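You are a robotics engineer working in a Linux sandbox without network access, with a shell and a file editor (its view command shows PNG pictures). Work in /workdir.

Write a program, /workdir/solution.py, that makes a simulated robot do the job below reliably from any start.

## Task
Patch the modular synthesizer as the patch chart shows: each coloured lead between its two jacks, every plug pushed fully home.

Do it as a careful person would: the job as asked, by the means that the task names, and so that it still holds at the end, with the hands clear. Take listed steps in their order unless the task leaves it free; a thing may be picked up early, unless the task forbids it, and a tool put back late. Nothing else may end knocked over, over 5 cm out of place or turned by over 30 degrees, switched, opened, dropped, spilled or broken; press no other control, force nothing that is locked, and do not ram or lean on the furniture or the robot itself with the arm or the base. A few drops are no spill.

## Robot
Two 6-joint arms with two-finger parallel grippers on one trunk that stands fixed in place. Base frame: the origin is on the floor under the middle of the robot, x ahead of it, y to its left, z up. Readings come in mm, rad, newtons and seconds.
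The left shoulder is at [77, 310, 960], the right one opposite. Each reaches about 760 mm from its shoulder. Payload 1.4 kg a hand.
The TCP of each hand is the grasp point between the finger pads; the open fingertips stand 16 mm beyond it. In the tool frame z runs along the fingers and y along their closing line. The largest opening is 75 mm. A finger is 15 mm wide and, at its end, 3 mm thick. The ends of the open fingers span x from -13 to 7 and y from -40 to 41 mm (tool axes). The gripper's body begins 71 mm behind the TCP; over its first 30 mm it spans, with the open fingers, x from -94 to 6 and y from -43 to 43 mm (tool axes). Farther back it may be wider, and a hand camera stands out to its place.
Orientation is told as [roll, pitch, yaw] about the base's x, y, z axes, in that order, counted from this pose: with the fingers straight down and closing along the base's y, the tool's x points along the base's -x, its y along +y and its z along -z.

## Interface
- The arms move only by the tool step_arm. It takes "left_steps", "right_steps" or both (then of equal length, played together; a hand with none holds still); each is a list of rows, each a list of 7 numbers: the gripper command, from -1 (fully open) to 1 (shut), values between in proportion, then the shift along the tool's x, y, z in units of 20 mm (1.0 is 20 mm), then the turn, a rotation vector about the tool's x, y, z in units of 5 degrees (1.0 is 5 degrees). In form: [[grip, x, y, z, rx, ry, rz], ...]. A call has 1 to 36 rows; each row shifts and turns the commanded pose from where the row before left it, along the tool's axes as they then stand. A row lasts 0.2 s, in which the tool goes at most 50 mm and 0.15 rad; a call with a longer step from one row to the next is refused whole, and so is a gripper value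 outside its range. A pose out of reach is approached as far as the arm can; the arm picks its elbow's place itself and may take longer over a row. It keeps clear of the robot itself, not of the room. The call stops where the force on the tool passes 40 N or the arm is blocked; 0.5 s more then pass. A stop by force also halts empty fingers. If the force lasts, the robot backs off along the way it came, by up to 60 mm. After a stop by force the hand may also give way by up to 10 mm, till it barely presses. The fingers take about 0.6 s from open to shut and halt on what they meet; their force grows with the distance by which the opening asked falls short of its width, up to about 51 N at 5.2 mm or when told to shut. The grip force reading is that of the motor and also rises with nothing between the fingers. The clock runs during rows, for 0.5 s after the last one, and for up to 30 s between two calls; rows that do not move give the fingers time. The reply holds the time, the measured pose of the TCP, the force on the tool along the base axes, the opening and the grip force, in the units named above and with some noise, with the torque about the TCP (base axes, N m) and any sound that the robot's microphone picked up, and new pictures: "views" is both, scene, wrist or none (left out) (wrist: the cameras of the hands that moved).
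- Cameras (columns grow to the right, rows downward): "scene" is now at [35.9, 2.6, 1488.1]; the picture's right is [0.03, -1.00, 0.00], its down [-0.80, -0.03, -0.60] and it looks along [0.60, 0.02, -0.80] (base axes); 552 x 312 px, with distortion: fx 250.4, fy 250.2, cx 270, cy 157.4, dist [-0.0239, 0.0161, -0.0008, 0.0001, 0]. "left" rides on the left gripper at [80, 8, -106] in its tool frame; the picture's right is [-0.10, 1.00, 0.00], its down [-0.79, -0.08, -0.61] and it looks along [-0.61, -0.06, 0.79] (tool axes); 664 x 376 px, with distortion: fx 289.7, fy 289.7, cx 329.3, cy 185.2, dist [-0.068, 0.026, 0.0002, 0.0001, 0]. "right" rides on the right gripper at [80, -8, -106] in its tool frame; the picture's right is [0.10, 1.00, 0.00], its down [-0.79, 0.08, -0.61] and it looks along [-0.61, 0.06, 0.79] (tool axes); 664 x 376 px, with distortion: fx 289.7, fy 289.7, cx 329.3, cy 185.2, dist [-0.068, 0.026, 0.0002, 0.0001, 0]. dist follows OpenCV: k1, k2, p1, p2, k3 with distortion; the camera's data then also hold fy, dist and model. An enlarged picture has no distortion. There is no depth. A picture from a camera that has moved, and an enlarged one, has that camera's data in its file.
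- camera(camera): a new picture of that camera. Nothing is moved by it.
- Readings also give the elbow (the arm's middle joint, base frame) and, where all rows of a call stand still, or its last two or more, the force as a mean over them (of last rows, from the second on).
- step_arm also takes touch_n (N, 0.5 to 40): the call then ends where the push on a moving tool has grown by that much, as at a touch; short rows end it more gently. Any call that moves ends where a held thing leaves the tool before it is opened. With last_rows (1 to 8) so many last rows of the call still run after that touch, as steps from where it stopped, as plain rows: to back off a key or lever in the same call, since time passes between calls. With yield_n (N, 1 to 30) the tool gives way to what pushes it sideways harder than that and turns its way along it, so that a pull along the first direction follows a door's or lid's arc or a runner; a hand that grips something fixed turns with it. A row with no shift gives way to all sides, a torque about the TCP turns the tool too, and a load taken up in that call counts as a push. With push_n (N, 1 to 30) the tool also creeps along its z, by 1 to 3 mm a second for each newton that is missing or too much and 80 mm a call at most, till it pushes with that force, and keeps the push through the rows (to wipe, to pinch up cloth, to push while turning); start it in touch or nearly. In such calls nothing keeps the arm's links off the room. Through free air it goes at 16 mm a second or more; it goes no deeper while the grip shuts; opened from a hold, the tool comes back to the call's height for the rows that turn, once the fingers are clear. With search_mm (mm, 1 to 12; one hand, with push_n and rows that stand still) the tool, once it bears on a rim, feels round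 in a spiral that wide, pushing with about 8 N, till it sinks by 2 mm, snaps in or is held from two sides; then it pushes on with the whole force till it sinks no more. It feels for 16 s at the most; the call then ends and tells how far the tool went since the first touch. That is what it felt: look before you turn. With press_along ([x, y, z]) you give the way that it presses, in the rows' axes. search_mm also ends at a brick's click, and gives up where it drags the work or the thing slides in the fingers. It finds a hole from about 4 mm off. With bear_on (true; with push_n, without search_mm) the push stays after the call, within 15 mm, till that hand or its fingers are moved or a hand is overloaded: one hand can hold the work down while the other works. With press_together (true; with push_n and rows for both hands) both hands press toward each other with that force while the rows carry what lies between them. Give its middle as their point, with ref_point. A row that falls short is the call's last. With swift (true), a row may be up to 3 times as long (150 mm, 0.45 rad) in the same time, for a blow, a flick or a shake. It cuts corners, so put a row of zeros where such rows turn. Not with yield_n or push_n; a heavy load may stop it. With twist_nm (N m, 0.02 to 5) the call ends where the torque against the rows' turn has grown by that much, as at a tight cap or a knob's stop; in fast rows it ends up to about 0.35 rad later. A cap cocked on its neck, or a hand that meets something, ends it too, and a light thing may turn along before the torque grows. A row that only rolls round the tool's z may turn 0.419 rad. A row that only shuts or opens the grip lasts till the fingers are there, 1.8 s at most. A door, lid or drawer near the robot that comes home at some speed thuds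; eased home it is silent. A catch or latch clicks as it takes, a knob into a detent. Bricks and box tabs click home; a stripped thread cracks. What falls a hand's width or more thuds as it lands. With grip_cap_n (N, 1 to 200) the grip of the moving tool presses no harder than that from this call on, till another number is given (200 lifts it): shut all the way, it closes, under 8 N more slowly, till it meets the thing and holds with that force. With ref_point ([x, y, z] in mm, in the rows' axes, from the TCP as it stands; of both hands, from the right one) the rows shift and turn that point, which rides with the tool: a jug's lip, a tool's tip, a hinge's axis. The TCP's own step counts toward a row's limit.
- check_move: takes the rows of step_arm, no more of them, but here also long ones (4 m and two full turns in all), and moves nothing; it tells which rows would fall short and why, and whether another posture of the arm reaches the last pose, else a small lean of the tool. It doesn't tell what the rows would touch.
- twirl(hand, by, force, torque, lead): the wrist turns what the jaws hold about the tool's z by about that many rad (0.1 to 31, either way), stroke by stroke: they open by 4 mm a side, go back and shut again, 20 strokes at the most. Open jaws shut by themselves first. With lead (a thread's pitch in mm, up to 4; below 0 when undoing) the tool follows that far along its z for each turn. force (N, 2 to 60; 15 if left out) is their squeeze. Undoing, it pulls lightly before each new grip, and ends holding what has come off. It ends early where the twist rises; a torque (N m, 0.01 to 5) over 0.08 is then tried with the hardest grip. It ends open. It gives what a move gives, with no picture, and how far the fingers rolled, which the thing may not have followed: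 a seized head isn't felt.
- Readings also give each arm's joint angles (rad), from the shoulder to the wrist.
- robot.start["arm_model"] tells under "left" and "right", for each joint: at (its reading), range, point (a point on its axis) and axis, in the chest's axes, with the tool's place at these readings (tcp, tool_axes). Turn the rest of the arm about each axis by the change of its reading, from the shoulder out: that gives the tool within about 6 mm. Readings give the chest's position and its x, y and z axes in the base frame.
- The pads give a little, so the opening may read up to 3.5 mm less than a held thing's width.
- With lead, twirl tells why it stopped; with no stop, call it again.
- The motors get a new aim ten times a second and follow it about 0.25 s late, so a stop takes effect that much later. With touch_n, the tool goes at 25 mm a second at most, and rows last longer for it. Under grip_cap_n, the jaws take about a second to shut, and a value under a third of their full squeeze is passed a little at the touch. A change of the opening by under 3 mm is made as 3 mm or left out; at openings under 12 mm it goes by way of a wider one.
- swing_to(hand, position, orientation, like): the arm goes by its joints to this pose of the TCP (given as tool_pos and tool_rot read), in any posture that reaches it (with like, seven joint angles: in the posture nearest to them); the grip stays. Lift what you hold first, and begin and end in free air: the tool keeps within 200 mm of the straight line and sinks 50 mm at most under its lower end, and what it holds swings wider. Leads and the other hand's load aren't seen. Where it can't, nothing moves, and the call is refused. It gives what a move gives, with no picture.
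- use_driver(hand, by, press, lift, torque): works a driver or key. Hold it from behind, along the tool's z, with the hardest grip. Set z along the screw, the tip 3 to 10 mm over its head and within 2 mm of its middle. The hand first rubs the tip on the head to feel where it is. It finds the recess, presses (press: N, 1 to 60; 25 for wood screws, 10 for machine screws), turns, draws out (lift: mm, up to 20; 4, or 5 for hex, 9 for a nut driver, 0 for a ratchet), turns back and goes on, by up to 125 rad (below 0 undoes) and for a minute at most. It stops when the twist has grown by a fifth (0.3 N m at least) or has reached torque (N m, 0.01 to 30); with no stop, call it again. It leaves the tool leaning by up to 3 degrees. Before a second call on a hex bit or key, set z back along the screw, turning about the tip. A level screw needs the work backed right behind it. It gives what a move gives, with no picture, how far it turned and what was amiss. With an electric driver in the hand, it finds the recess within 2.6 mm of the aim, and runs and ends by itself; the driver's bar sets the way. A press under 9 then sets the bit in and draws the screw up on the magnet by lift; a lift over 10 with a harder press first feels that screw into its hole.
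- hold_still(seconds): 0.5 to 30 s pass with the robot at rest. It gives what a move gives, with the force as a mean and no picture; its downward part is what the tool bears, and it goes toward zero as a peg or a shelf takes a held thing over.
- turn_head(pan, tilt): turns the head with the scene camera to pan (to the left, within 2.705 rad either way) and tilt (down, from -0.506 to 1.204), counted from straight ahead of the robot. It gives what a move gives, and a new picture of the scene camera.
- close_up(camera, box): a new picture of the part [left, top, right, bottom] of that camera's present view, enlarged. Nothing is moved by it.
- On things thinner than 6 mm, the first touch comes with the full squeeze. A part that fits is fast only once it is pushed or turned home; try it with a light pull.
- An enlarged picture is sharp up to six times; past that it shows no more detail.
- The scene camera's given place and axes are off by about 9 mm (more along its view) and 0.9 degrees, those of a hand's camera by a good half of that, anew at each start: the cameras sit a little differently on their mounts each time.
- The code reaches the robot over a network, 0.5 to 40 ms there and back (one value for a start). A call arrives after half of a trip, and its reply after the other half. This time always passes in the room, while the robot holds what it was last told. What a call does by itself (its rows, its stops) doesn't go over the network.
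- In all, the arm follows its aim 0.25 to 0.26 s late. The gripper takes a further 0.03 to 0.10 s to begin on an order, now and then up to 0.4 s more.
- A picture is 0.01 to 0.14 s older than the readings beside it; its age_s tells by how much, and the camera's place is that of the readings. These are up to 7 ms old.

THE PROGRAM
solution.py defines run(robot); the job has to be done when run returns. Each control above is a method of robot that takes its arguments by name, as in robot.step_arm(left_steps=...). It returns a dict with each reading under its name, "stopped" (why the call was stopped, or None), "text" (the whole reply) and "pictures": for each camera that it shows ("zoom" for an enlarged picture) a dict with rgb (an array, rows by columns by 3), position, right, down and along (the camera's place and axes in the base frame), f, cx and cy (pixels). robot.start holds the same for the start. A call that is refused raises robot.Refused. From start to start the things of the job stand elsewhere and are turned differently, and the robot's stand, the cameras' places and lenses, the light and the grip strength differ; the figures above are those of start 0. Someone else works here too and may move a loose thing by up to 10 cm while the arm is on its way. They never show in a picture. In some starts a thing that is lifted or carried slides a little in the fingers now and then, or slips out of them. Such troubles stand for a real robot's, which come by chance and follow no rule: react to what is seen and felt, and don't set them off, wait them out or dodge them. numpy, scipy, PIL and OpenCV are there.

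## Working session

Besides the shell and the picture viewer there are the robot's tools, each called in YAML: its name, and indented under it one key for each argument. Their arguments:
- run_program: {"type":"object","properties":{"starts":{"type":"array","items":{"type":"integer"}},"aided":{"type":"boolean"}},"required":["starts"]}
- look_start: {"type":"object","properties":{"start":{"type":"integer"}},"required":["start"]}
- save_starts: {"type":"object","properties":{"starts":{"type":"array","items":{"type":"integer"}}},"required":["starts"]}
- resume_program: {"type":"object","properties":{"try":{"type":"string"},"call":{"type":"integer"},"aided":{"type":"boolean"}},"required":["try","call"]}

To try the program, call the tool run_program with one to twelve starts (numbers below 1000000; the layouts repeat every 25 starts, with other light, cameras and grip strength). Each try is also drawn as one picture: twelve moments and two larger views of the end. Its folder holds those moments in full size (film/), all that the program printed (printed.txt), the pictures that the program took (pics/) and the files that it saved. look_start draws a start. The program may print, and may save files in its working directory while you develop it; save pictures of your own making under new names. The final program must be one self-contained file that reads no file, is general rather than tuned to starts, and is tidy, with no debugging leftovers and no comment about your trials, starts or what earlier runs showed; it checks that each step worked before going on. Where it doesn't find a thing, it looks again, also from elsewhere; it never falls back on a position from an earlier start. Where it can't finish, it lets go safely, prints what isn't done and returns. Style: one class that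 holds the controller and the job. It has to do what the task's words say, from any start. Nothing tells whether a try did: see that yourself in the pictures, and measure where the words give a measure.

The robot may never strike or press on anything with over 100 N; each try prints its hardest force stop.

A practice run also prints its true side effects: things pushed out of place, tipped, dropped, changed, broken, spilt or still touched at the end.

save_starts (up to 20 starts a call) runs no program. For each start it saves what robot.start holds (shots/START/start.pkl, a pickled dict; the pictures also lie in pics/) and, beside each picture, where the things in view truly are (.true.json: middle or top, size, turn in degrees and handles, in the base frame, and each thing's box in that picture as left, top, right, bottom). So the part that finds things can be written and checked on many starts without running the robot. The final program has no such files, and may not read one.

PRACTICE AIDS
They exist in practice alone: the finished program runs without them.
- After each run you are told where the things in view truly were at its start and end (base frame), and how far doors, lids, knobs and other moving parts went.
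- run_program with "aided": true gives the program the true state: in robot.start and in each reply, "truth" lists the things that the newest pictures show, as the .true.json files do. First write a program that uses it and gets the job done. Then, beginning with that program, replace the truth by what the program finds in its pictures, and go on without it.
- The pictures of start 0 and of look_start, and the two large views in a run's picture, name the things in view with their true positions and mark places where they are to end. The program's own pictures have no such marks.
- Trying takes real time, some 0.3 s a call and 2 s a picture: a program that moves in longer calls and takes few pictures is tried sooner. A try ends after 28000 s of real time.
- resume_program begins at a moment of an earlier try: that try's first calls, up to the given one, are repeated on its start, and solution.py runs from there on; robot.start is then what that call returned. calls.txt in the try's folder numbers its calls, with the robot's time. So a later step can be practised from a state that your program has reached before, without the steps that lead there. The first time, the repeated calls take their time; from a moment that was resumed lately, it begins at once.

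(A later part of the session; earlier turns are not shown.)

```bash
cd /workdir; sed -n 286,596p part2.py
```

```text
                if count > 170:
                    self.synth = self.board = level(self.head @ T)
                    self.head_error = inv(self.head) @ self.synth @ inv(T)
                    self.head = self.synth @ inv(T)
                    return True
        return False

    def synth_guesses(self):
        yield self.synth
        yield from search_top(self.call('camera', camera='scene')['pictures']['scene'], self.head, [self.board[2, 3]])[:4]

    def follow_synth(self):
        """Bring the synth's place up to date; gives the head's picture of it and its pose there, or None."""
        for guess in self.synth_guesses():
            picture = self.look_at(guess, (-50, CASE_D), (-190, 190), (0, CASE_H))
            T, count, share = track_synth(picture, inv(self.head) @ guess, (8, 5, 3, 2, 1.2, 1))
            if count > 150 and share > 0.75:
                self.synth = level(self.head @ T)
                self.synth[2, 3] = self.board[2, 3]
                return picture, T
        return None

    def find_chart(self):
        for left, right in ((240, -240), (420, -60), (60, -420), (450, -450)):
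            self.chart = read_chart(self.look_at(self.synth, (330, 450), (left, right), (0, 330)))
            if self.chart:
                return True
        return False

    def find_fingertips(self, hand):
        """Correct the hand camera's place on the hand by where it sees the open fingertips."""
        half = self.width(hand) / 2 + 1.2
        tips = apply(inv(self.mount[hand]), [(7, -half, 16), (7, half, 16)])
        picture = self.zoom(hand, tips, 40)
        found = [find_fingertip(picture, tip) for tip in tips]
        if any(pixel is None for pixel in found):
            return False
        fit = least_squares(lambda x: (project(picture, tips - x) - found).ravel(), np.zeros(3))
        if np.abs(fit.fun).max() > 6 or norm(fit.x) > 25:
            return False
        self.mount[hand] = self.mount[hand] @ pose(p=fit.x)
        return True

    def mark_fingers(self, hand, picture):
        picture['fingers'] = np.zeros(picture['rgb'].shape[:2], np.float32)
        for hull in finger_hulls(self.width(hand) + 2):
            uv = project(picture, apply(inv(self.camera_in_tool(hand)), hull))
            cv2.fillConvexPoly(picture['fingers'], cv2.convexHull(np.int32(uv)), 1)
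        return picture

    def sight_synth(self, hand, guess=None):
        """The synth's pose as a hand's camera has it, or None. Without a fresh guess it is also searched for."""
        picture = self.mark_fingers(hand, self.call('camera', camera=hand)['pictures'][hand])
        start = inv(self.camera(hand)) @ (self.synth if guess is None else guess)
        fits = [track_synth(picture, start)]
        if guess is None or fits[0][2] < 0.6:
            fits.append(track_synth(picture, search_panel(picture, start)))
        T, count, share = max(fits, key=lambda fit: fit[1])
        return self.camera(hand) @ T if count >= 55 and share >= 0.55 else None

    def raised(self, point, height):
        """Where a point that the head saw on the ground is, if it really lies that much higher."""
        return point + (self.head[:3, 3] - point) * height / (self.head[2, 3] - point[2])

    def sight_plug(self, hand, colour, guess):
        """The pose of a lying plug as a hand's camera has it, or None if none lies near the guess."""
        camera, middle = self.camera(hand), apply(guess, PLUG_MIDDLE)
        picture = self.zoom(hand, apply(inv(camera), middle + list(itertools.product((-34, 34), (-34, 34), (0, 20)))))
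        image = with_glare(picture, tinted(picture, colour), int(16 * picture['f'] / apply(inv(camera), middle)[2]))
        headings, found = np.radians(heading_of(guess) + np.arange(-24, 25, 6)), []
        for height in (0, 8, 16, 24):
            place = self.raised(middle, height)
            found += [(norm(apply(plug, PLUG_MIDDLE) - place) + height / 3 - 20 * score, plug)
                      for score, plug in find_plugs(picture, image, camera, place, (22, 22), headings) if score > 0.4]
        if not found:
            return None
        plug = min(found, key=lambda item: item[0])[1]
        changes = [(roll, pitch, 0, 0, 0, 0) for pitch in (0, 0.25, -0.25) for roll in (0, 0.35, -0.35, 0.7)]
        T, agree = match_plug(picture, colour, inv(camera) @ plug, (0.2, 0.1, 0.1, 5, 4, 5), changes)
        return camera @ T if agree > 0.4 else None

    def sight_cable(self, hand, colour, point, way):
        """Where a hand's camera has the cable that should lie at a point, or None."""
        camera, aside = self.camera(hand), np.cross(UP, way)
        heights, offsets = np.meshgrid(np.arange(0, 25, 4), np.arange(-26, 26.1, 0.5), indexing='ij')
        places = np.array([self.raised(point, height) for height in heights[:, 0]])[:, None] + offsets[..., None] * aside
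        points = apply(inv(camera), places[:, :, None] + np.arange(-8, 9)[:, None] * way)
        picture = self.zoom(hand, points.reshape(-1, 3), 10)
        shade = sample(tinted(picture, colour), project(picture, points), 0).mean(2)
        shade = cv2.filter2D(shade, -1, np.hanning(13)[None] / 6)
        best = np.unravel_index((shade - np.abs(offsets) / 100 - heights / 120).argmax(), shade.shape)
        return places[best] if shade[best] > 0.3 and abs(offsets[best]) < 23 else None

    def sight_held(self, hand, colour):
        """The pose in the tool of the plug between the fingers, or None."""
        mount = self.camera_in_tool(hand)
        picture = self.mark_fingers(hand, self.zoom(hand, apply(inv(mount) @ self.HOLD, PLUG_SURFACE), 20))
        changes = [(0, pitch, 0, 0, 0, lift) for lift in (0, 4, -5) for pitch in (0, 0.17, -0.17, 0.34, -0.34)]
        T, agree = match_plug(picture, colour, inv(mount) @ self.HOLD, (0.03, 0.08, 0.02, 4, 1, 2), changes)
        return mount @ T if agree > 0.4 else None

    def survey(self):
        """See from the head which jacks hold their plugs, how deep, and where the other plugs lie."""
        self.park()
        seen = self.follow_synth()
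        if seen is None:
            return False
        picture, T = seen
        self.gaps = {}
        for colour, jacks in self.chart.items():
            image = tinted(picture, colour)
            for jack in jacks:
                middle = np.array([-PLUG_L / 2 - 5, JACK_Y[jack], JACK_Z])
                for score, plug in find_plugs(picture, image, inv(T), middle, (9, 3), [0.0])[:1]:
                    plug[1, 3] = JACK_Y[jack]
                    fitted = fit_plug(picture, colour, T @ plug, (0.5, 0.02, 0.02, 3, 0.5, 0.1), (2, 1))[0]
                    gap = -(inv(T) @ fitted)[0, 3]
                    if score > 0.45 and gap < PIN_L - 1:
                        self.gaps[jack] = gap
        self.overview = self.look_at(self.board, (-170, 330), (-400, 400), (0,))
        self.loose = {colour: self.find_loose(colour) for colour in self.chart}
        return True

    def find_loose(self, colour):
        missing, image = len(self.open_jacks(colour)), tinted(self.overview, colour)
        middle, half = apply(self.board, [80, 0, 0]), np.array([280, 430])
        rows, columns = np.nonzero(flatten(self.overview, image, self.head, middle, half) > 0.7)
        if not missing or len(rows) < 60:
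            return []
        low, high = np.array([columns.min(), rows.min()]), np.array([columns.max(), rows.max()])
        plugs = []
        for score, plug in find_plugs(self.overview, image, self.head, middle + [*((low + high) // 2 - half), 0],
                                      (high - low) // 2 + 3):
            centre = self.on_ground(apply(plug, PLUG_MIDDLE), PLUG_W / 2)
            plug = pose(plug[:3, :3], centre + plug[:3, 0] * PLUG_L / 2)
            ends = apply(inv(self.synth) @ plug, [(0, 0, 0), PLUG_MIDDLE])
            if score > 0.45 and box_distance(ends, (-5, -172, -50), (CASE_D, 172, 50)).min() > 0:
                plugs.append(plug)
        return plugs[:missing]

    def clutter(self, colour, poses, width):
        """How much of other leads lies where the fingers would close."""
        image = np.max([tinted(self.overview, other) for other in HUES if other != colour], 0)
        line = [(HEEL[0], y, HEEL[2]) for y in np.linspace(-width / 2 - 4, width / 2 + 4, 15)]
        points = np.einsum('nij,mj->nmi', poses[:, :3, :3], line) + poses[:, None, :3, 3]
        return sample(image, project(self.overview, apply(inv(self.head), points)), 0).max(1)

    # ---- planning

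    def open_jacks(self, colour):
        return [jack for jack in self.chart[colour] if jack not in self.gaps]

    def is_home(self, jack):
        return self.gaps.get(jack, PIN_L) < 3.2 and (jack in self.seated or self.full_pushes[jack] >= 3)

    def plugs_besides(self, plug):
        return [other for plugs in self.loose.values() for other in plugs if other is not plug]

    def staleness(self, colour, poses):
        """How often the fingers have been set down in about this way before."""
        count = np.zeros(len(poses))
        for T in self.attempts[colour]:
            count += (norm(poses[:, :3, 3] - T[:3, 3], axis=1)
                      + 30 * norm(poses[:, :3, 1] - T[:3, 1], axis=1)) < 12
        return count

    def jacks_for(self, colour, hand):
        return [jack for jack in self.open_jacks(colour) if hand in self.plan_seating(jack, 6)]

    def can_finish(self, colour, hand):
        return self.jacks_for(colour, hand) == self.open_jacks(colour)

    def choose_jack(self, colour, hand, plug):
        """The nearest jack that a hand can put a plug into, unless the other plug has more use for it."""
        y, partner = apply(inv(self.synth), plug[:3, 3])[1], self.partner(colour, plug)
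        jacks = sorted(self.jacks_for(colour, hand), key=lambda jack: abs(JACK_Y[jack] - y))
        if len(jacks) > 1 and partner is not None and abs(y - JACK_Y[jacks[1]]) < abs(partner[1] - JACK_Y[jacks[1]]) < 160:
            return jacks[1]
        return jacks[0] if jacks else None

    def plan_grasps(self, colour):
        """Ways to take a lying plug: cost, hand, plug, and its jack, or None if it is to be laid out for the other hand."""
        plans = []
        for plug, hand in itertools.product(self.loose[colour], SIDE):
            x, y, _ = apply(inv(self.synth), plug[:3, 3])
            grasp, jack = plug @ inv(self.HOLD), self.choose_jack(colour, hand, plug)
            slack = min(self.solve(hand, T)[1] for T in (grasp, shifted(grasp, 50 * UP)))
            body, fingers = np.ravel(self.clearance(grasp[None], 22, self.plugs_besides(plug)))
            stale = self.staleness(colour, grasp[None])[0]
            if slack > 0.02 and body > 6 and fingers > 0 and stale < 2 and (x < 0 or abs(y) > 177):
                cost = 0.1 / slack + 4 / (fingers + 2) + self.clutter(colour, grasp[None], 24)[0] + 2 * stale
                cost += 8 if jack is None else np.abs(JACK_Y[self.jacks_for(colour, hand)] - y).min() / 100
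                plans.append((cost, hand, plug, jack))
        return plans

    def plan_pinches(self, colour):
        """Ways to pinch a lead's cable so as to lay it elsewhere: cost, hand, pinch."""
        ends = [(plug, plug, range(3, 24, 2)) for plug in self.loose[colour]]
        if not ends:
            ends = [(None, self.synth @ pose(p=(-self.gaps[jack], JACK_Y[jack], JACK_Z)), range(18, 48, 2))
                    for jack in self.chart[colour] if jack in self.gaps]
        headings, tilts = (grid.ravel() for grid in np.meshgrid(np.arange(-114, 115, 6), np.arange(15, 49, 3)))
        attitudes = np.array([attitude(*pair) for pair in zip(headings, tilts)])
        plans, finishers = [], [hand for hand in SIDE if self.can_finish(colour, hand)]
        for plug, end, places in ends:
            cable = trace_cable(self.overview, tinted(self.overview, colour), self.head, end, self.board[2, 3])
            for i, hand in itertools.product([i for i in places if i + 2 < len(cable)], SIDE):
                point, way, slip = self.on_ground(cable[i], 3) - 3 * UP, cable[i - 2] - cable[i + 2], 5 * i + 5
                if plug is None:
                    way, slip = -way, CABLE_L - slip
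                turned = np.abs((np.degrees(np.arctan2(way[1], way[0])) - headings + 180) % 360 - 180)
                skew = np.minimum(turned, 180 - turned)
                poses = np.tile(np.eye(4), (len(headings), 1, 1))
                poses[:, :3, :3], poses[:, :3, 3] = attitudes, point - attitudes @ (HEEL - [2, 0, 0])
                slack = self.solve(hand, poses)[1]
                for width, least, most in ((32, 0, 30), (42, 30, 45), (54, 45, 58)):
                    able = np.flatnonzero((slack > 0) & (skew >= least) & (skew < most))
                    if not len(able) or apply(inv(self.board), point)[0] < -128:
                        continue
                    body, fingers = self.clearance(poses[able], width, self.plugs_besides(None))
                    cost = (abs(slip - 30) / 40 + 2 * (slip > 50) + skew[able] / 30 + np.abs(tilts[able] - 25) / 15
                            + 0.1 / (slack[able] + 0.03) + np.maximum(self.stretch(hand, poses[able]) - 470, 0) / 15
                            + np.maximum(25 - body, 0) / 6 + 4 * (turned[able] > 90)
                            + 5 * self.clutter(colour, poses[able], width) + 2 * self.staleness(colour, poses[able])
                            + 99 * ((body < 8) | (fingers < 3) | self.out_of_sight(hand, poses[able], point)))
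                    cost += 3 * (hand not in finishers)
                    cost += 6 * any((other[1, 3] - point[1]) * SIDE[hand] > 0 and other[0, 3] > self.synth[0, 3] + CASE_D
                                    for name in HUES if name != colour for other in self.loose[name])
                    best = able[cost.argmin()]
                    if cost.min() < 99:
                        pinch = Pinch(poses[best], width, way / norm(way), plug, slip + PLUG_L + CONE_L,
                                      -95 * SIDE[hand] * (turned[best] > 90), min(35, tilts[best]))
                        plans.append((cost.min(), hand, pinch))
        return plans

    def partner(self, colour, plug):
        """Where a lead's other plug is, in the synth's frame; None if it wasn't seen."""
        places = [(0, JACK_Y[jack], JACK_Z) for jack in self.chart[colour] if jack in self.gaps]
        places += [apply(inv(self.synth), other[:3, 3]) for other in self.loose[colour] if other is not plug]
        return places[0] if places else None

    def plan_spot(self, colour, hand, plug, lead, near):
        """Where to set down fingers that have a plug some way ahead of them, so that it lies free: x and y."""
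        x, ys = max(-38 - lead, -116), np.arange(-330, 331, 10.0)
        spots = np.array([self.synth @ pose(p=(x + lead, y, 0)) for y in ys])
        spots[:, 2, 3] = self.ground(spots[:, :3, 3]) + PLUG_W / 2
        grasps, apart = spots @ inv(self.HOLD), np.abs(ys - near)
        fingers = np.min([self.clearance(spots @ pose(p=(10, 0, 0)) @ inv(self.HOLD), width, self.plugs_besides(plug))[1]
                          for width in (0, 22)], 0)
        clutter = np.max([self.clutter(colour, spots @ pose(p=(along, 0, 0)) @ inv(self.HOLD), 44)
                          for along in (-24, -12, 0, 12)], 0)
        unfit = ((apart < 55) | (self.solve(hand, grasps)[1] < 0.1)
                 | (self.ground(spots[:, :3, 3], 22) != self.ground(spots[:, :3, 3], -22))
                 | ((x + lead > -25) & (np.abs(ys) < 215)))
        cost = (np.abs(ys[:, None] - JACK_Y[self.open_jacks(colour)]).min(1) / 100 + np.maximum(apart - 110, 0) / 12
                + np.maximum(np.hypot(x, apart) + lead - CABLE_L - 40, 0) / 10
                + np.maximum(10 - fingers, 0) / 2 + 5 * clutter + self.staleness(colour, grasps) + 12 * unfit)
        return x, ys[cost.argmin()]

    def plan_seating(self, jack, gap, synth=None):
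        """For each hand that can push a plug home while the other holds the synth down: its pose, and those of holds."""
        plans = {}
        for hand, side in SIDE.items():
            push = self.at(0, 55, (-gap - 13, JACK_Y[jack], JACK_Z - 1), synth)
            holds = [self.at(70 * side, 47, (22, JACK_Y[jack] - side * apart, CASE_H + 2), synth, 45 * side)
                     for apart in (76, 100, 130) if abs(JACK_Y[jack] - side * apart) < 168]
            if holds and self.solve(OTHER[hand], holds[0])[1] > 0.1 and self.reaches(hand, push):
                plans[hand] = push, holds
        return plans

    # ---- steps of the job

    def measure_arms(self):
        """Learn where the hands truly are by looking at the synth from several postures."""
        middle = self.synth[:3, 3] * [1, 0.5, 1]
        for height in (150, 190, 230):
            hands = [hand for hand in SIDE if self.grip[hand] < 0]
            if hands:
                self.move({hand: [pose(attitude(0, 0), middle + (-150, 110 * SIDE[hand], height))] for hand in hands}, rest=1)
            for hand in hands:
                if self.find_fingertips(hand):
                    self.set_jaws(hand, 0)
        for heading, tilt, x, y, spread, z in ((0, 25, -80, 0, 110, 150), (0, 30, -50, 100, 110, 70),
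                                               (0, 45, -60, -100, 110, 80), (35, 28, 40, 0, 130, 150),
                                               (0, 30, -70, 0, 110, 110), (15, 20, -100, 0, 140, 90)):
            if min(map(len, self.sightings.values())) >= 4:
                break
            self.move({hand: [pose(attitude(-side * heading, tilt), middle + (x, y + side * spread, z))]
                       for hand, side in SIDE.items()}, 30, rest=1)
            for hand in SIDE:
                seen = self.sight_synth(hand)
                if seen is not None:
                    self.calibrate(hand, self.synth @ inv(seen) @ self.camera(hand))
        return min(map(len, self.sightings.values())) >= 2

    def hover(self, colour, hand, T, width):
        self.attempts[colour].append(T)
        self.set_jaws(hand, width)
        return self.move({hand: [self.above(hand, T, HOVER + height) for height in (100, 65, 35, 12, 0)]}, rest=1)

    def take_cable(self, colour, hand, pinch):
        if not self.hover(colour, hand, pinch.pose, pinch.width):
            return False
        expected = apply(pinch.pose, HEEL - [2, 0, 0]) + 2 * UP
        found = self.sight_cable(hand, colour, expected, pinch.way)
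        if found is None:
            return False
        T = shifted(pinch.pose, found - expected - min(found[2] - expected[2], 8) * UP)
        if not (self.ease({hand: shifted(T, 14 * UP)}) and self.ease({hand: shifted(T, -4 * UP)})):
            return False
        return self.miss(hand, T)[2] > -12 and 0.7 < self.jaws(hand, 0, grip_cap_n=25) < 6
```

```bash
cd /workdir; cat /tmp/t.py; cat dev.py; cat mk.py; cat sh.py; ls
```

```text
import sys,re,glob
for d in sorted(glob.glob('/workdir/runs/'+sys.argv[1]+'*')):
    print('==',d);out=[]
    for l in open(d+'/printed.txt'):
        l=l.rstrip()
        m=re.match(r'\[(\d+) t(\d+)\] +(.*)',l)
        if m:
            n,t,x=m.groups()
            if re.match('LAY_LEAD|TAKE_PLUG|SEAT',x): out.append(f'\n{n} t{t} {x[:75]}')
            elif x.startswith('START_PLUG'): out.append(' START '+x.split()[-1])
            elif x.startswith('held None'): out.append(' heldNone')
            elif x.startswith('held'): out.append(' h')
            elif x.startswith('ease'): out.append('.')
            elif x.startswith('stroke'): out.append(' S%s/%s'%(x.split()[1][:2],x.split()[2]))
            elif 'None' in x and not x.startswith('->'): out.append(' '+x[:22]+'!')
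            elif x.startswith('->') and 'None' not in x: out.append(' '+x[:8])
            elif x.startswith('PUT'): out.append(' PUT')
            elif x.startswith('SURVEY False'): out.append(' SURVEYFAIL')
        elif l.startswith('    >'): out.append(' <'+re.sub(r'stopped in row|the commanded.*|the arm was|\(hand on.*|\(the read.*','',l[6:])[:60]+'>')
        elif not l.startswith('    '): out.append('\n'+l[:200])
    print(''.join(out))

import pickle, time, traceback
SKIP=('robot','state','views','overview')
def dump(p): return pickle.dumps({k:v for k,v in p.__dict__.items() if k not in SKIP and not callable(v)})
class Stop(Exception): pass
class Logged:
    def __init__(s,robot): s._r=robot;s.start=robot.start;s.Refused=robot.Refused;s.log=[];s.p=None;s.tag='';s.truth=None
    def __getattr__(s,name):
        def f(**kw):
            v=dump(s.p)
            r=getattr(s._r,name)(**kw)
            st=r if 'left_tool_pos' in r else s.p.state
            e=dict(n=N0+len(s.log)+1,name=name,kw=kw,tag=s.tag,text=r['text'],stopped=r['stopped'],truth=r.get('truth'),state={k:v for k,v in st.items() if k not in('pictures','truth','arm_model')},vars=v)
            if r.get('pictures'):
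                e['pictures']={c:{**{k:v for k,v in p.items() if k not in('rgb',)},'png':cv2.imencode('.png',p['rgb'])[1]} for c,p in r['pictures'].items()}
            if r.get('truth'): s.truth=r['truth'];true_synth(s.p)
            s.log.append(e)
            if name=='step_arm':
                for l in r['text'].split('\n'):
                    if not l.startswith(('left_','right_','chest','head','time','truth','left joints','right joints','stops so far')) and l.strip(): print('    >',e['n'],l[:200])
                if r['stopped']: print('    STOPPED',e['n'],r['stopped'])
            return r
        return f
def now(p): return f"[{N0+len(p.robot.log)} t{p.state['time']:.0f}]"
def things(p):
    t=p.robot.truth
    return [] if not t else t['things'] if isinstance(t,dict) else t
TS=[None]
def true_synth(p):
    for sy in things(p):
        if sy['name']=='modular synthesizer':
            R=turn([0,0,np.radians(sy['yaw']+90)]);S=pose(R,np.array(sy['centre'])+R@[-42,0,0]);S[2,3]=753;TS[0]=S
    return TS[0]
def true_near(p,c):
    S=true_synth(p)
    if S is None: return ''
    pl=[(apply(inv(S),a['centre']),a) for a in things(p) if a['name']=='patch plug']
    if not pl: return ''
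    m,a=min(pl,key=lambda x:np.linalg.norm(x[0]-c))
    return f" TRUE {m.round(1)} hd{a['yaw']%180-90:.0f} tilt{a['tilt']} err {(c-m).round(1)}"
def fmt(p,T,S=None):
    D=inv(p.synth if S is None else S)@T;c=apply(D,[-11.5,0,0])
    return f"{c.round(1)} hd{heading_of(D):.0f} pitch{-np.degrees(np.arcsin(D[2,0])):.1f}"+true_near(p,c)
def tip(p,h):
    T=inv(p.synth)@p.true_pose(h);C=inv(p.synth)@p.aim(h)
    return f"{h[0]} tip{apply(T,TIP).round(1)} lag{(T[:3,3]-C[:3,3]).round(1)} w{p.width(h)}"
def hook(name,before=None,after=None):
    f=getattr(Patcher,name)
    def g(p,*a,**k):
        old=p.robot.tag;p.robot.tag=old if name=='move' else name
        if before: before(p,*a,**k)
        t=time.process_time();r=f(p,*a,**k);p.robot.tag=old
        if after: after(p,r,*a,**k)
        return r
    setattr(Patcher,name,g)
LAST={}
def a_survey(p,r):
    S=true_synth(p)
    print(now(p),'SURVEY',r,'synth',(inv(p.board)@p.synth)[:2,3],round(heading_of(inv(p.board)@p.synth),1),'true',None if S is None else (S[:2,3],round(heading_of(S),1)))
    for j,g in p.gaps.items(): print('    jack',j,'gap',round(g,1),j in p.seated,true_near(p,np.array([-g-11.5,JACK_Y[j],30])))
    for c,l in p.loose.items():
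        for T in l:
            if c not in LAST or min(np.linalg.norm(T-U) for U in LAST[c]+[T*9])>4: print('    ',c,fmt(p,T))
        LAST[c]=l
def b_step(p):
    if STOP(p): raise Stop()
def a_held(p,r,h,c):
    if r is None: print(now(p),'  held None',p.width(h));return
    D=pose(attitude(0,30))@pose(p=-TIP)@r
    print(now(p),'  held foot',D[:3,3].round(1),'rot',np.degrees(turn_of(D[:3,:3])).round(1));LAST['H']=r
def a_synth(p,r,h,g=None):
    if r is not None: LAST['S']=r;D=inv(p.synth)@r
    x=''
    if r is not None and LAST.get('in')=='start_plug' and 'H' in LAST: P=p.true_pose(h)@LAST['H'];x=f"pin {apply(inv(r)@P,[PIN_L,0,0]).round(1)} "+fmt(p,P,r)
    print(now(p),'  synth by',h,None if r is None else f"{D[:3,3].round(1)} {np.degrees(turn_of(D[:3,:3])).round(1)}",x)
def a_ease(p,r,targets,*a,**k):
    print(now(p),'   ease',' | '.join(tip(p,h)+f" miss{p.miss(h,T).round(1)}" for h,T in targets.items()))
def enter(n):
    def b(p,*a):
        LAST['in']=n;a=[y for x in a for y in ([x.pose,x.width,x.lead,x.heading] if isinstance(x,Pinch) else [x])];print(now(p),n.upper(),*[x if not isinstance(x,np.ndarray) else apply(inv(p.synth)@x,TIP).round(0).tolist()+np.degrees([np.arctan2(-x[0,1],x[1,1]),np.arccos(-x[2,2])]).round(0).tolist() for x in a])
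    return b
for n in ('lay_lead','take_plug','start_plug','seat','put_down'): hook(n,enter(n),lambda p,r,*a:print(now(p),' ->',r))
hook('plan_spot',None,lambda p,r,*a:print(now(p),'  spot',r))
hook('survey',None,a_survey);hook('next_step',b_step)
hook('sight_plug',None,lambda p,r,h,c,g:print(now(p),'  plug',None if r is None else fmt(p,r)+f' guess off {(r-g)[:3,3].round(1)}'))
hook('sight_cable',None,lambda p,r,*a:print(now(p),'  cable',r));hook('sight_held',None,a_held);hook('sight_synth',None,a_synth);hook('ease',None,a_ease);hook('stroke',None,lambda p,r,h,l,w,f,g:print(now(p),'   stroke',f,round(g,1),r,' | '.join(tip(p,x)+str(p.state[x+'_ft_force']) for x in (h,OTHER[h]))))
hook('tow',None,lambda p,r,h,*a:print(now(p),'   tow',r,tip(p,h)));hook('hold_synth',None,lambda p,r,h,*a:r or print(now(p),'   hold None'))
def a_move(p,r,paths,*a,**k):
    if p.robot.tag=='fetch_lead' and a==(28,):
        p.robot.camera(camera='scene');S=true_synth(p)
        if S is not None: print(now(p),'   hanging',r,tip(p,list(paths)[0]),[apply(inv(S),a['centre']).round() for a in things(p) if a['name']=='patch plug' and apply(inv(S),a['centre'])[2]>40])
hook('fetch_lead');hook('move',None,a_move)
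hook('carry_plug',None,lambda p,r,*a:print(now(p),'   carry',r))
hook('jaws',None,lambda p,r,h,w,**k:print(now(p),'   jaws',w,tip(p,h)))
hook('find_fingertips',None,lambda p,r,h:print(now(p),'fingertips',h,r))
hook('measure_arms',None,lambda p,r:print(now(p),'ARMS',r,p.chart,p.synth[:3,3],[np.degrees(p.errors[h][:6]) for h in SIDE]))
def STOP(p): return False
def job(p):
    if RESUME is None: p.run()
    else: p.patch()
def run(robot):
    np.set_printoptions(suppress=True,linewidth=200,precision=2)
    r=Logged(robot)
    if RESUME is None: p=r.p=Patcher(r)
    else:
        p=Patcher.__new__(Patcher);p.__dict__.update(pickle.loads(RESUME));p.robot=r;p.state=robot.start
        r.p=p;p.views={c:r.camera(camera=c)['pictures'][c] for c in ('scene','left','right')}
    try: job(p)
    except Stop: print('stopped early')
    except Exception: traceback.print_exc(file=__import__('sys').stdout)
    finally:
        pickle.dump(dict(start=robot.start,log=r.log,vars=dump(p)),open('log.pkl','wb'))
import sys,pickle,glob
# python3 mk.py exp.py [run call]   (exp.py may be -)
core=open('part1.py').read()+open('part2.py').read();open('core.py','w').write(core)
src=core+open('dev.py').read()+(open(sys.argv[1]).read() if sys.argv[1]!='-' else '')
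if len(sys.argv)>2:
    d=sorted(glob.glob(f'runs/*{sys.argv[2]}*'))[-1];L=pickle.load(open(d+'/log.pkl','rb'));n=int(sys.argv[3])
    nxt=[e for e in L['log'] if e['n']==n+1]
    src+='\nRESUME=%r\nN0=%d\n'%((nxt[0] if nxt else L)['vars'],n)
else: src+='\nRESUME=None\nN0=0\n'
open('solution.py','w').write(src)
exec(open('an.py').read())
# python3 sh.py run cols scale [ns...]
L=load(sys.argv[1]);ns=[int(a) for a in sys.argv[4:]] or None
sheet(L,ns,int(sys.argv[2]),float(sys.argv[3]))
an.py
arms.py
core.py
dev.py
e1.py
e2.py
e3.py
lib.py
mk.py
mock.py
mont.py
old
part1.py
part2.py
pics
reach.py
runs
sh.py
shots
solution.py
start0
v2.py
```

```bash
cd /workdir; ls runs | tail -14; python3 /tmp/t.py 028_start7 | cut -c1-420
```

```text
026_start0
027_start4
028_start10
028_start12
028_start13
028_start16
028_start17
028_start19
028_start20
028_start21
028_start31
028_start4
028_start6
028_start7
== /workdir/runs/028_start7

22 t20 LAY_LEAD green right [214.0, -157.0, -2.0, 30.0, 39.0] 42 67.0 0..
34 t43 TAKE_PLUG green right [-47.0, -170.0, 18.0, -0.0, 180.0].. -> True START 7.. h.. S13/0 -> 4.324
54 t66 SEAT right 7 4.32456233299154.. <60 heard: snap> S23/2.3
64 t80 TAKE_PLUG green right [-56.0, -243.0, 9.0, -54.0, 180.0].. -> True START 4.. h... S13/0 S16/0 <87  10 (left hand): the force on the tool passed its limit a> S19/0. h...... S13/0. h... S13/0. h... S13/0 -> 5.871
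129 t141 SEAT right 4 5.871672121587931.... S23/3.9 S26/0 S29/0 <141 heard: snap> <141  9 (right hand): the force on the tool passed its limit > S32/0
147 t169 LAY_LEAD blue right [210.0, -66.0, -1.0, 54.0, 48.0] 54 67.0 0..
159 t193 TAKE_PLUG blue right [-49.0, -171.0, 18.0, -0.0, 180.0].. -> True START 8.. h.. S13/0 -> 4.530
179 t216 SEAT right 8 4.530616601770726.. <185 heard: snap> <185  12 (right hand):  blocked; > S29/2.5
191 t230 TAKE_PLUG blue right [-66.0, -238.0, 9.0, -48.0, 180.0].. -> True START 6.. h.. S13/0. h... S13/0. h.... <232  14 (left hand): the force on the tool passed its limit > S13/0. h... S13/0. h.. S13/0. h... synth by right None! PUT
270 t304 TAKE_PLUG blue right [-22.0, -182.0, 18.0, -30.0, 180.0].. -> True START 6.. h.. S13/0 -> 5.488
290 t328 SEAT right 6 5.488731697931605.. <296 heard: snap> S26/3.5
300 t342 LAY_LEAD yellow left [197.0, 152.0, -2.0, -30.0, 45.0] 32 77.0 0..
312 t365 TAKE_PLUG yellow left [-45.0, 170.0, 18.0, -0.0, 180.0].. -> True START 2.. h... S13/0 -> 3.325
334 t389 SEAT left 2 3.3253800417593027.. <340 heard: snap> S23/1.3
344 t403 TAKE_PLUG yellow left [-55.0, 250.0, 9.0, 60.0, 180.0].. -> True START 1.. h.. S13/0 -> 2.813
364 t426 SEAT left 1 2.8134285117037674.. <370 heard: snap> S23/0.8
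377 t441 LAY_LEAD red right [213.0, 20.0, -1.0, 60.0, 48.0] 54 57.0 0..
390 t472 TAKE_PLUG red left [-44.0, 154.0, 18.0, -6.0, 180.0].. -> True START 0.. h.. S13/0 -> 5.983
410 t495 SEAT left 0 5.983104205856044.. <416 heard: snap> S23/4.0
420 t508 TAKE_PLUG red left [-80.0, 48.0, 18.0, -42.0, 180.0].. -> True START 5.. h...... S13/0. h...... S13/0. h..... S13/0. h. S13/0. h... S13/0. h... S13/0. PUT
514 t604 LAY_LEAD red right [-89.0, 181.0, -3.0, 72.0, 24.0] 32 67.0 0..
532 t627 LAY_LEAD red right [-94.0, 171.0, -3.0, 78.0, 24.0] 32 77.0 0..
551 t652 LAY_LEAD red right [-99.0, 181.0, -3.0, 90.0, 24.0] 32 67.0 0..
571 t677 LAY_LEAD red right [-99.0, 167.0, -3.0, 90.0, 24.0] 32 77.0 0..
stopped early
```

```bash
cd /workdir; grep -n "STOPPED" runs/028_*/printed.txt | cut -c1-220
```

```text
runs/028_start10/printed.txt:195:    STOPPED 181 stopped in row 11 (right hand): the force on the tool passed its limit at 40 N (the readings are from after the stop); the commanded pose is now the measured one
runs/028_start12/printed.txt:255:    STOPPED 233 stopped in row 10 (right hand): the force on the tool passed its limit at 40 N (the readings are from after the stop); the commanded pose is now the measured one
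runs/028_start21/printed.txt:233:    STOPPED 211 stopped in row 9 (left hand): the force on the tool passed its limit at 40 N (the readings are from after the stop); the commanded pose is now the measured one
runs/028_start31/printed.txt:303:    STOPPED 280 stopped in row 1 (right hand): the force on the tool passed its limit at 40 N (the readings are from after the stop); the commanded pose is now the measured one
runs/028_start6/printed.txt:205:    STOPPED 190 stopped in row 9 (left hand): the force on the tool passed its limit at 40 N (the readings are from after the stop); the commanded pose is now the measured one
runs/028_start7/printed.txt:90:    STOPPED 87 stopped in row 10 (left hand): the force on the tool passed its limit at 40 N (the readings are from after the stop); the commanded pose is now the measured one
runs/028_start7/printed.txt:146:    STOPPED 141 stopped in row 9 (right hand): the force on the tool passed its limit at 40 N (the readings are from after the stop); the commanded pose is now the measured one
runs/028_start7/printed.txt:195:    STOPPED 185 stopped in row 12 (right hand): the arm was blocked; the commanded pose is now the measured one
runs/028_start7/printed.txt:246:    STOPPED 232 stopped in row 14 (left hand): the force on the tool passed its limit at 40 N (the readings are from after the stop); the commanded pose is now the measured one
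```

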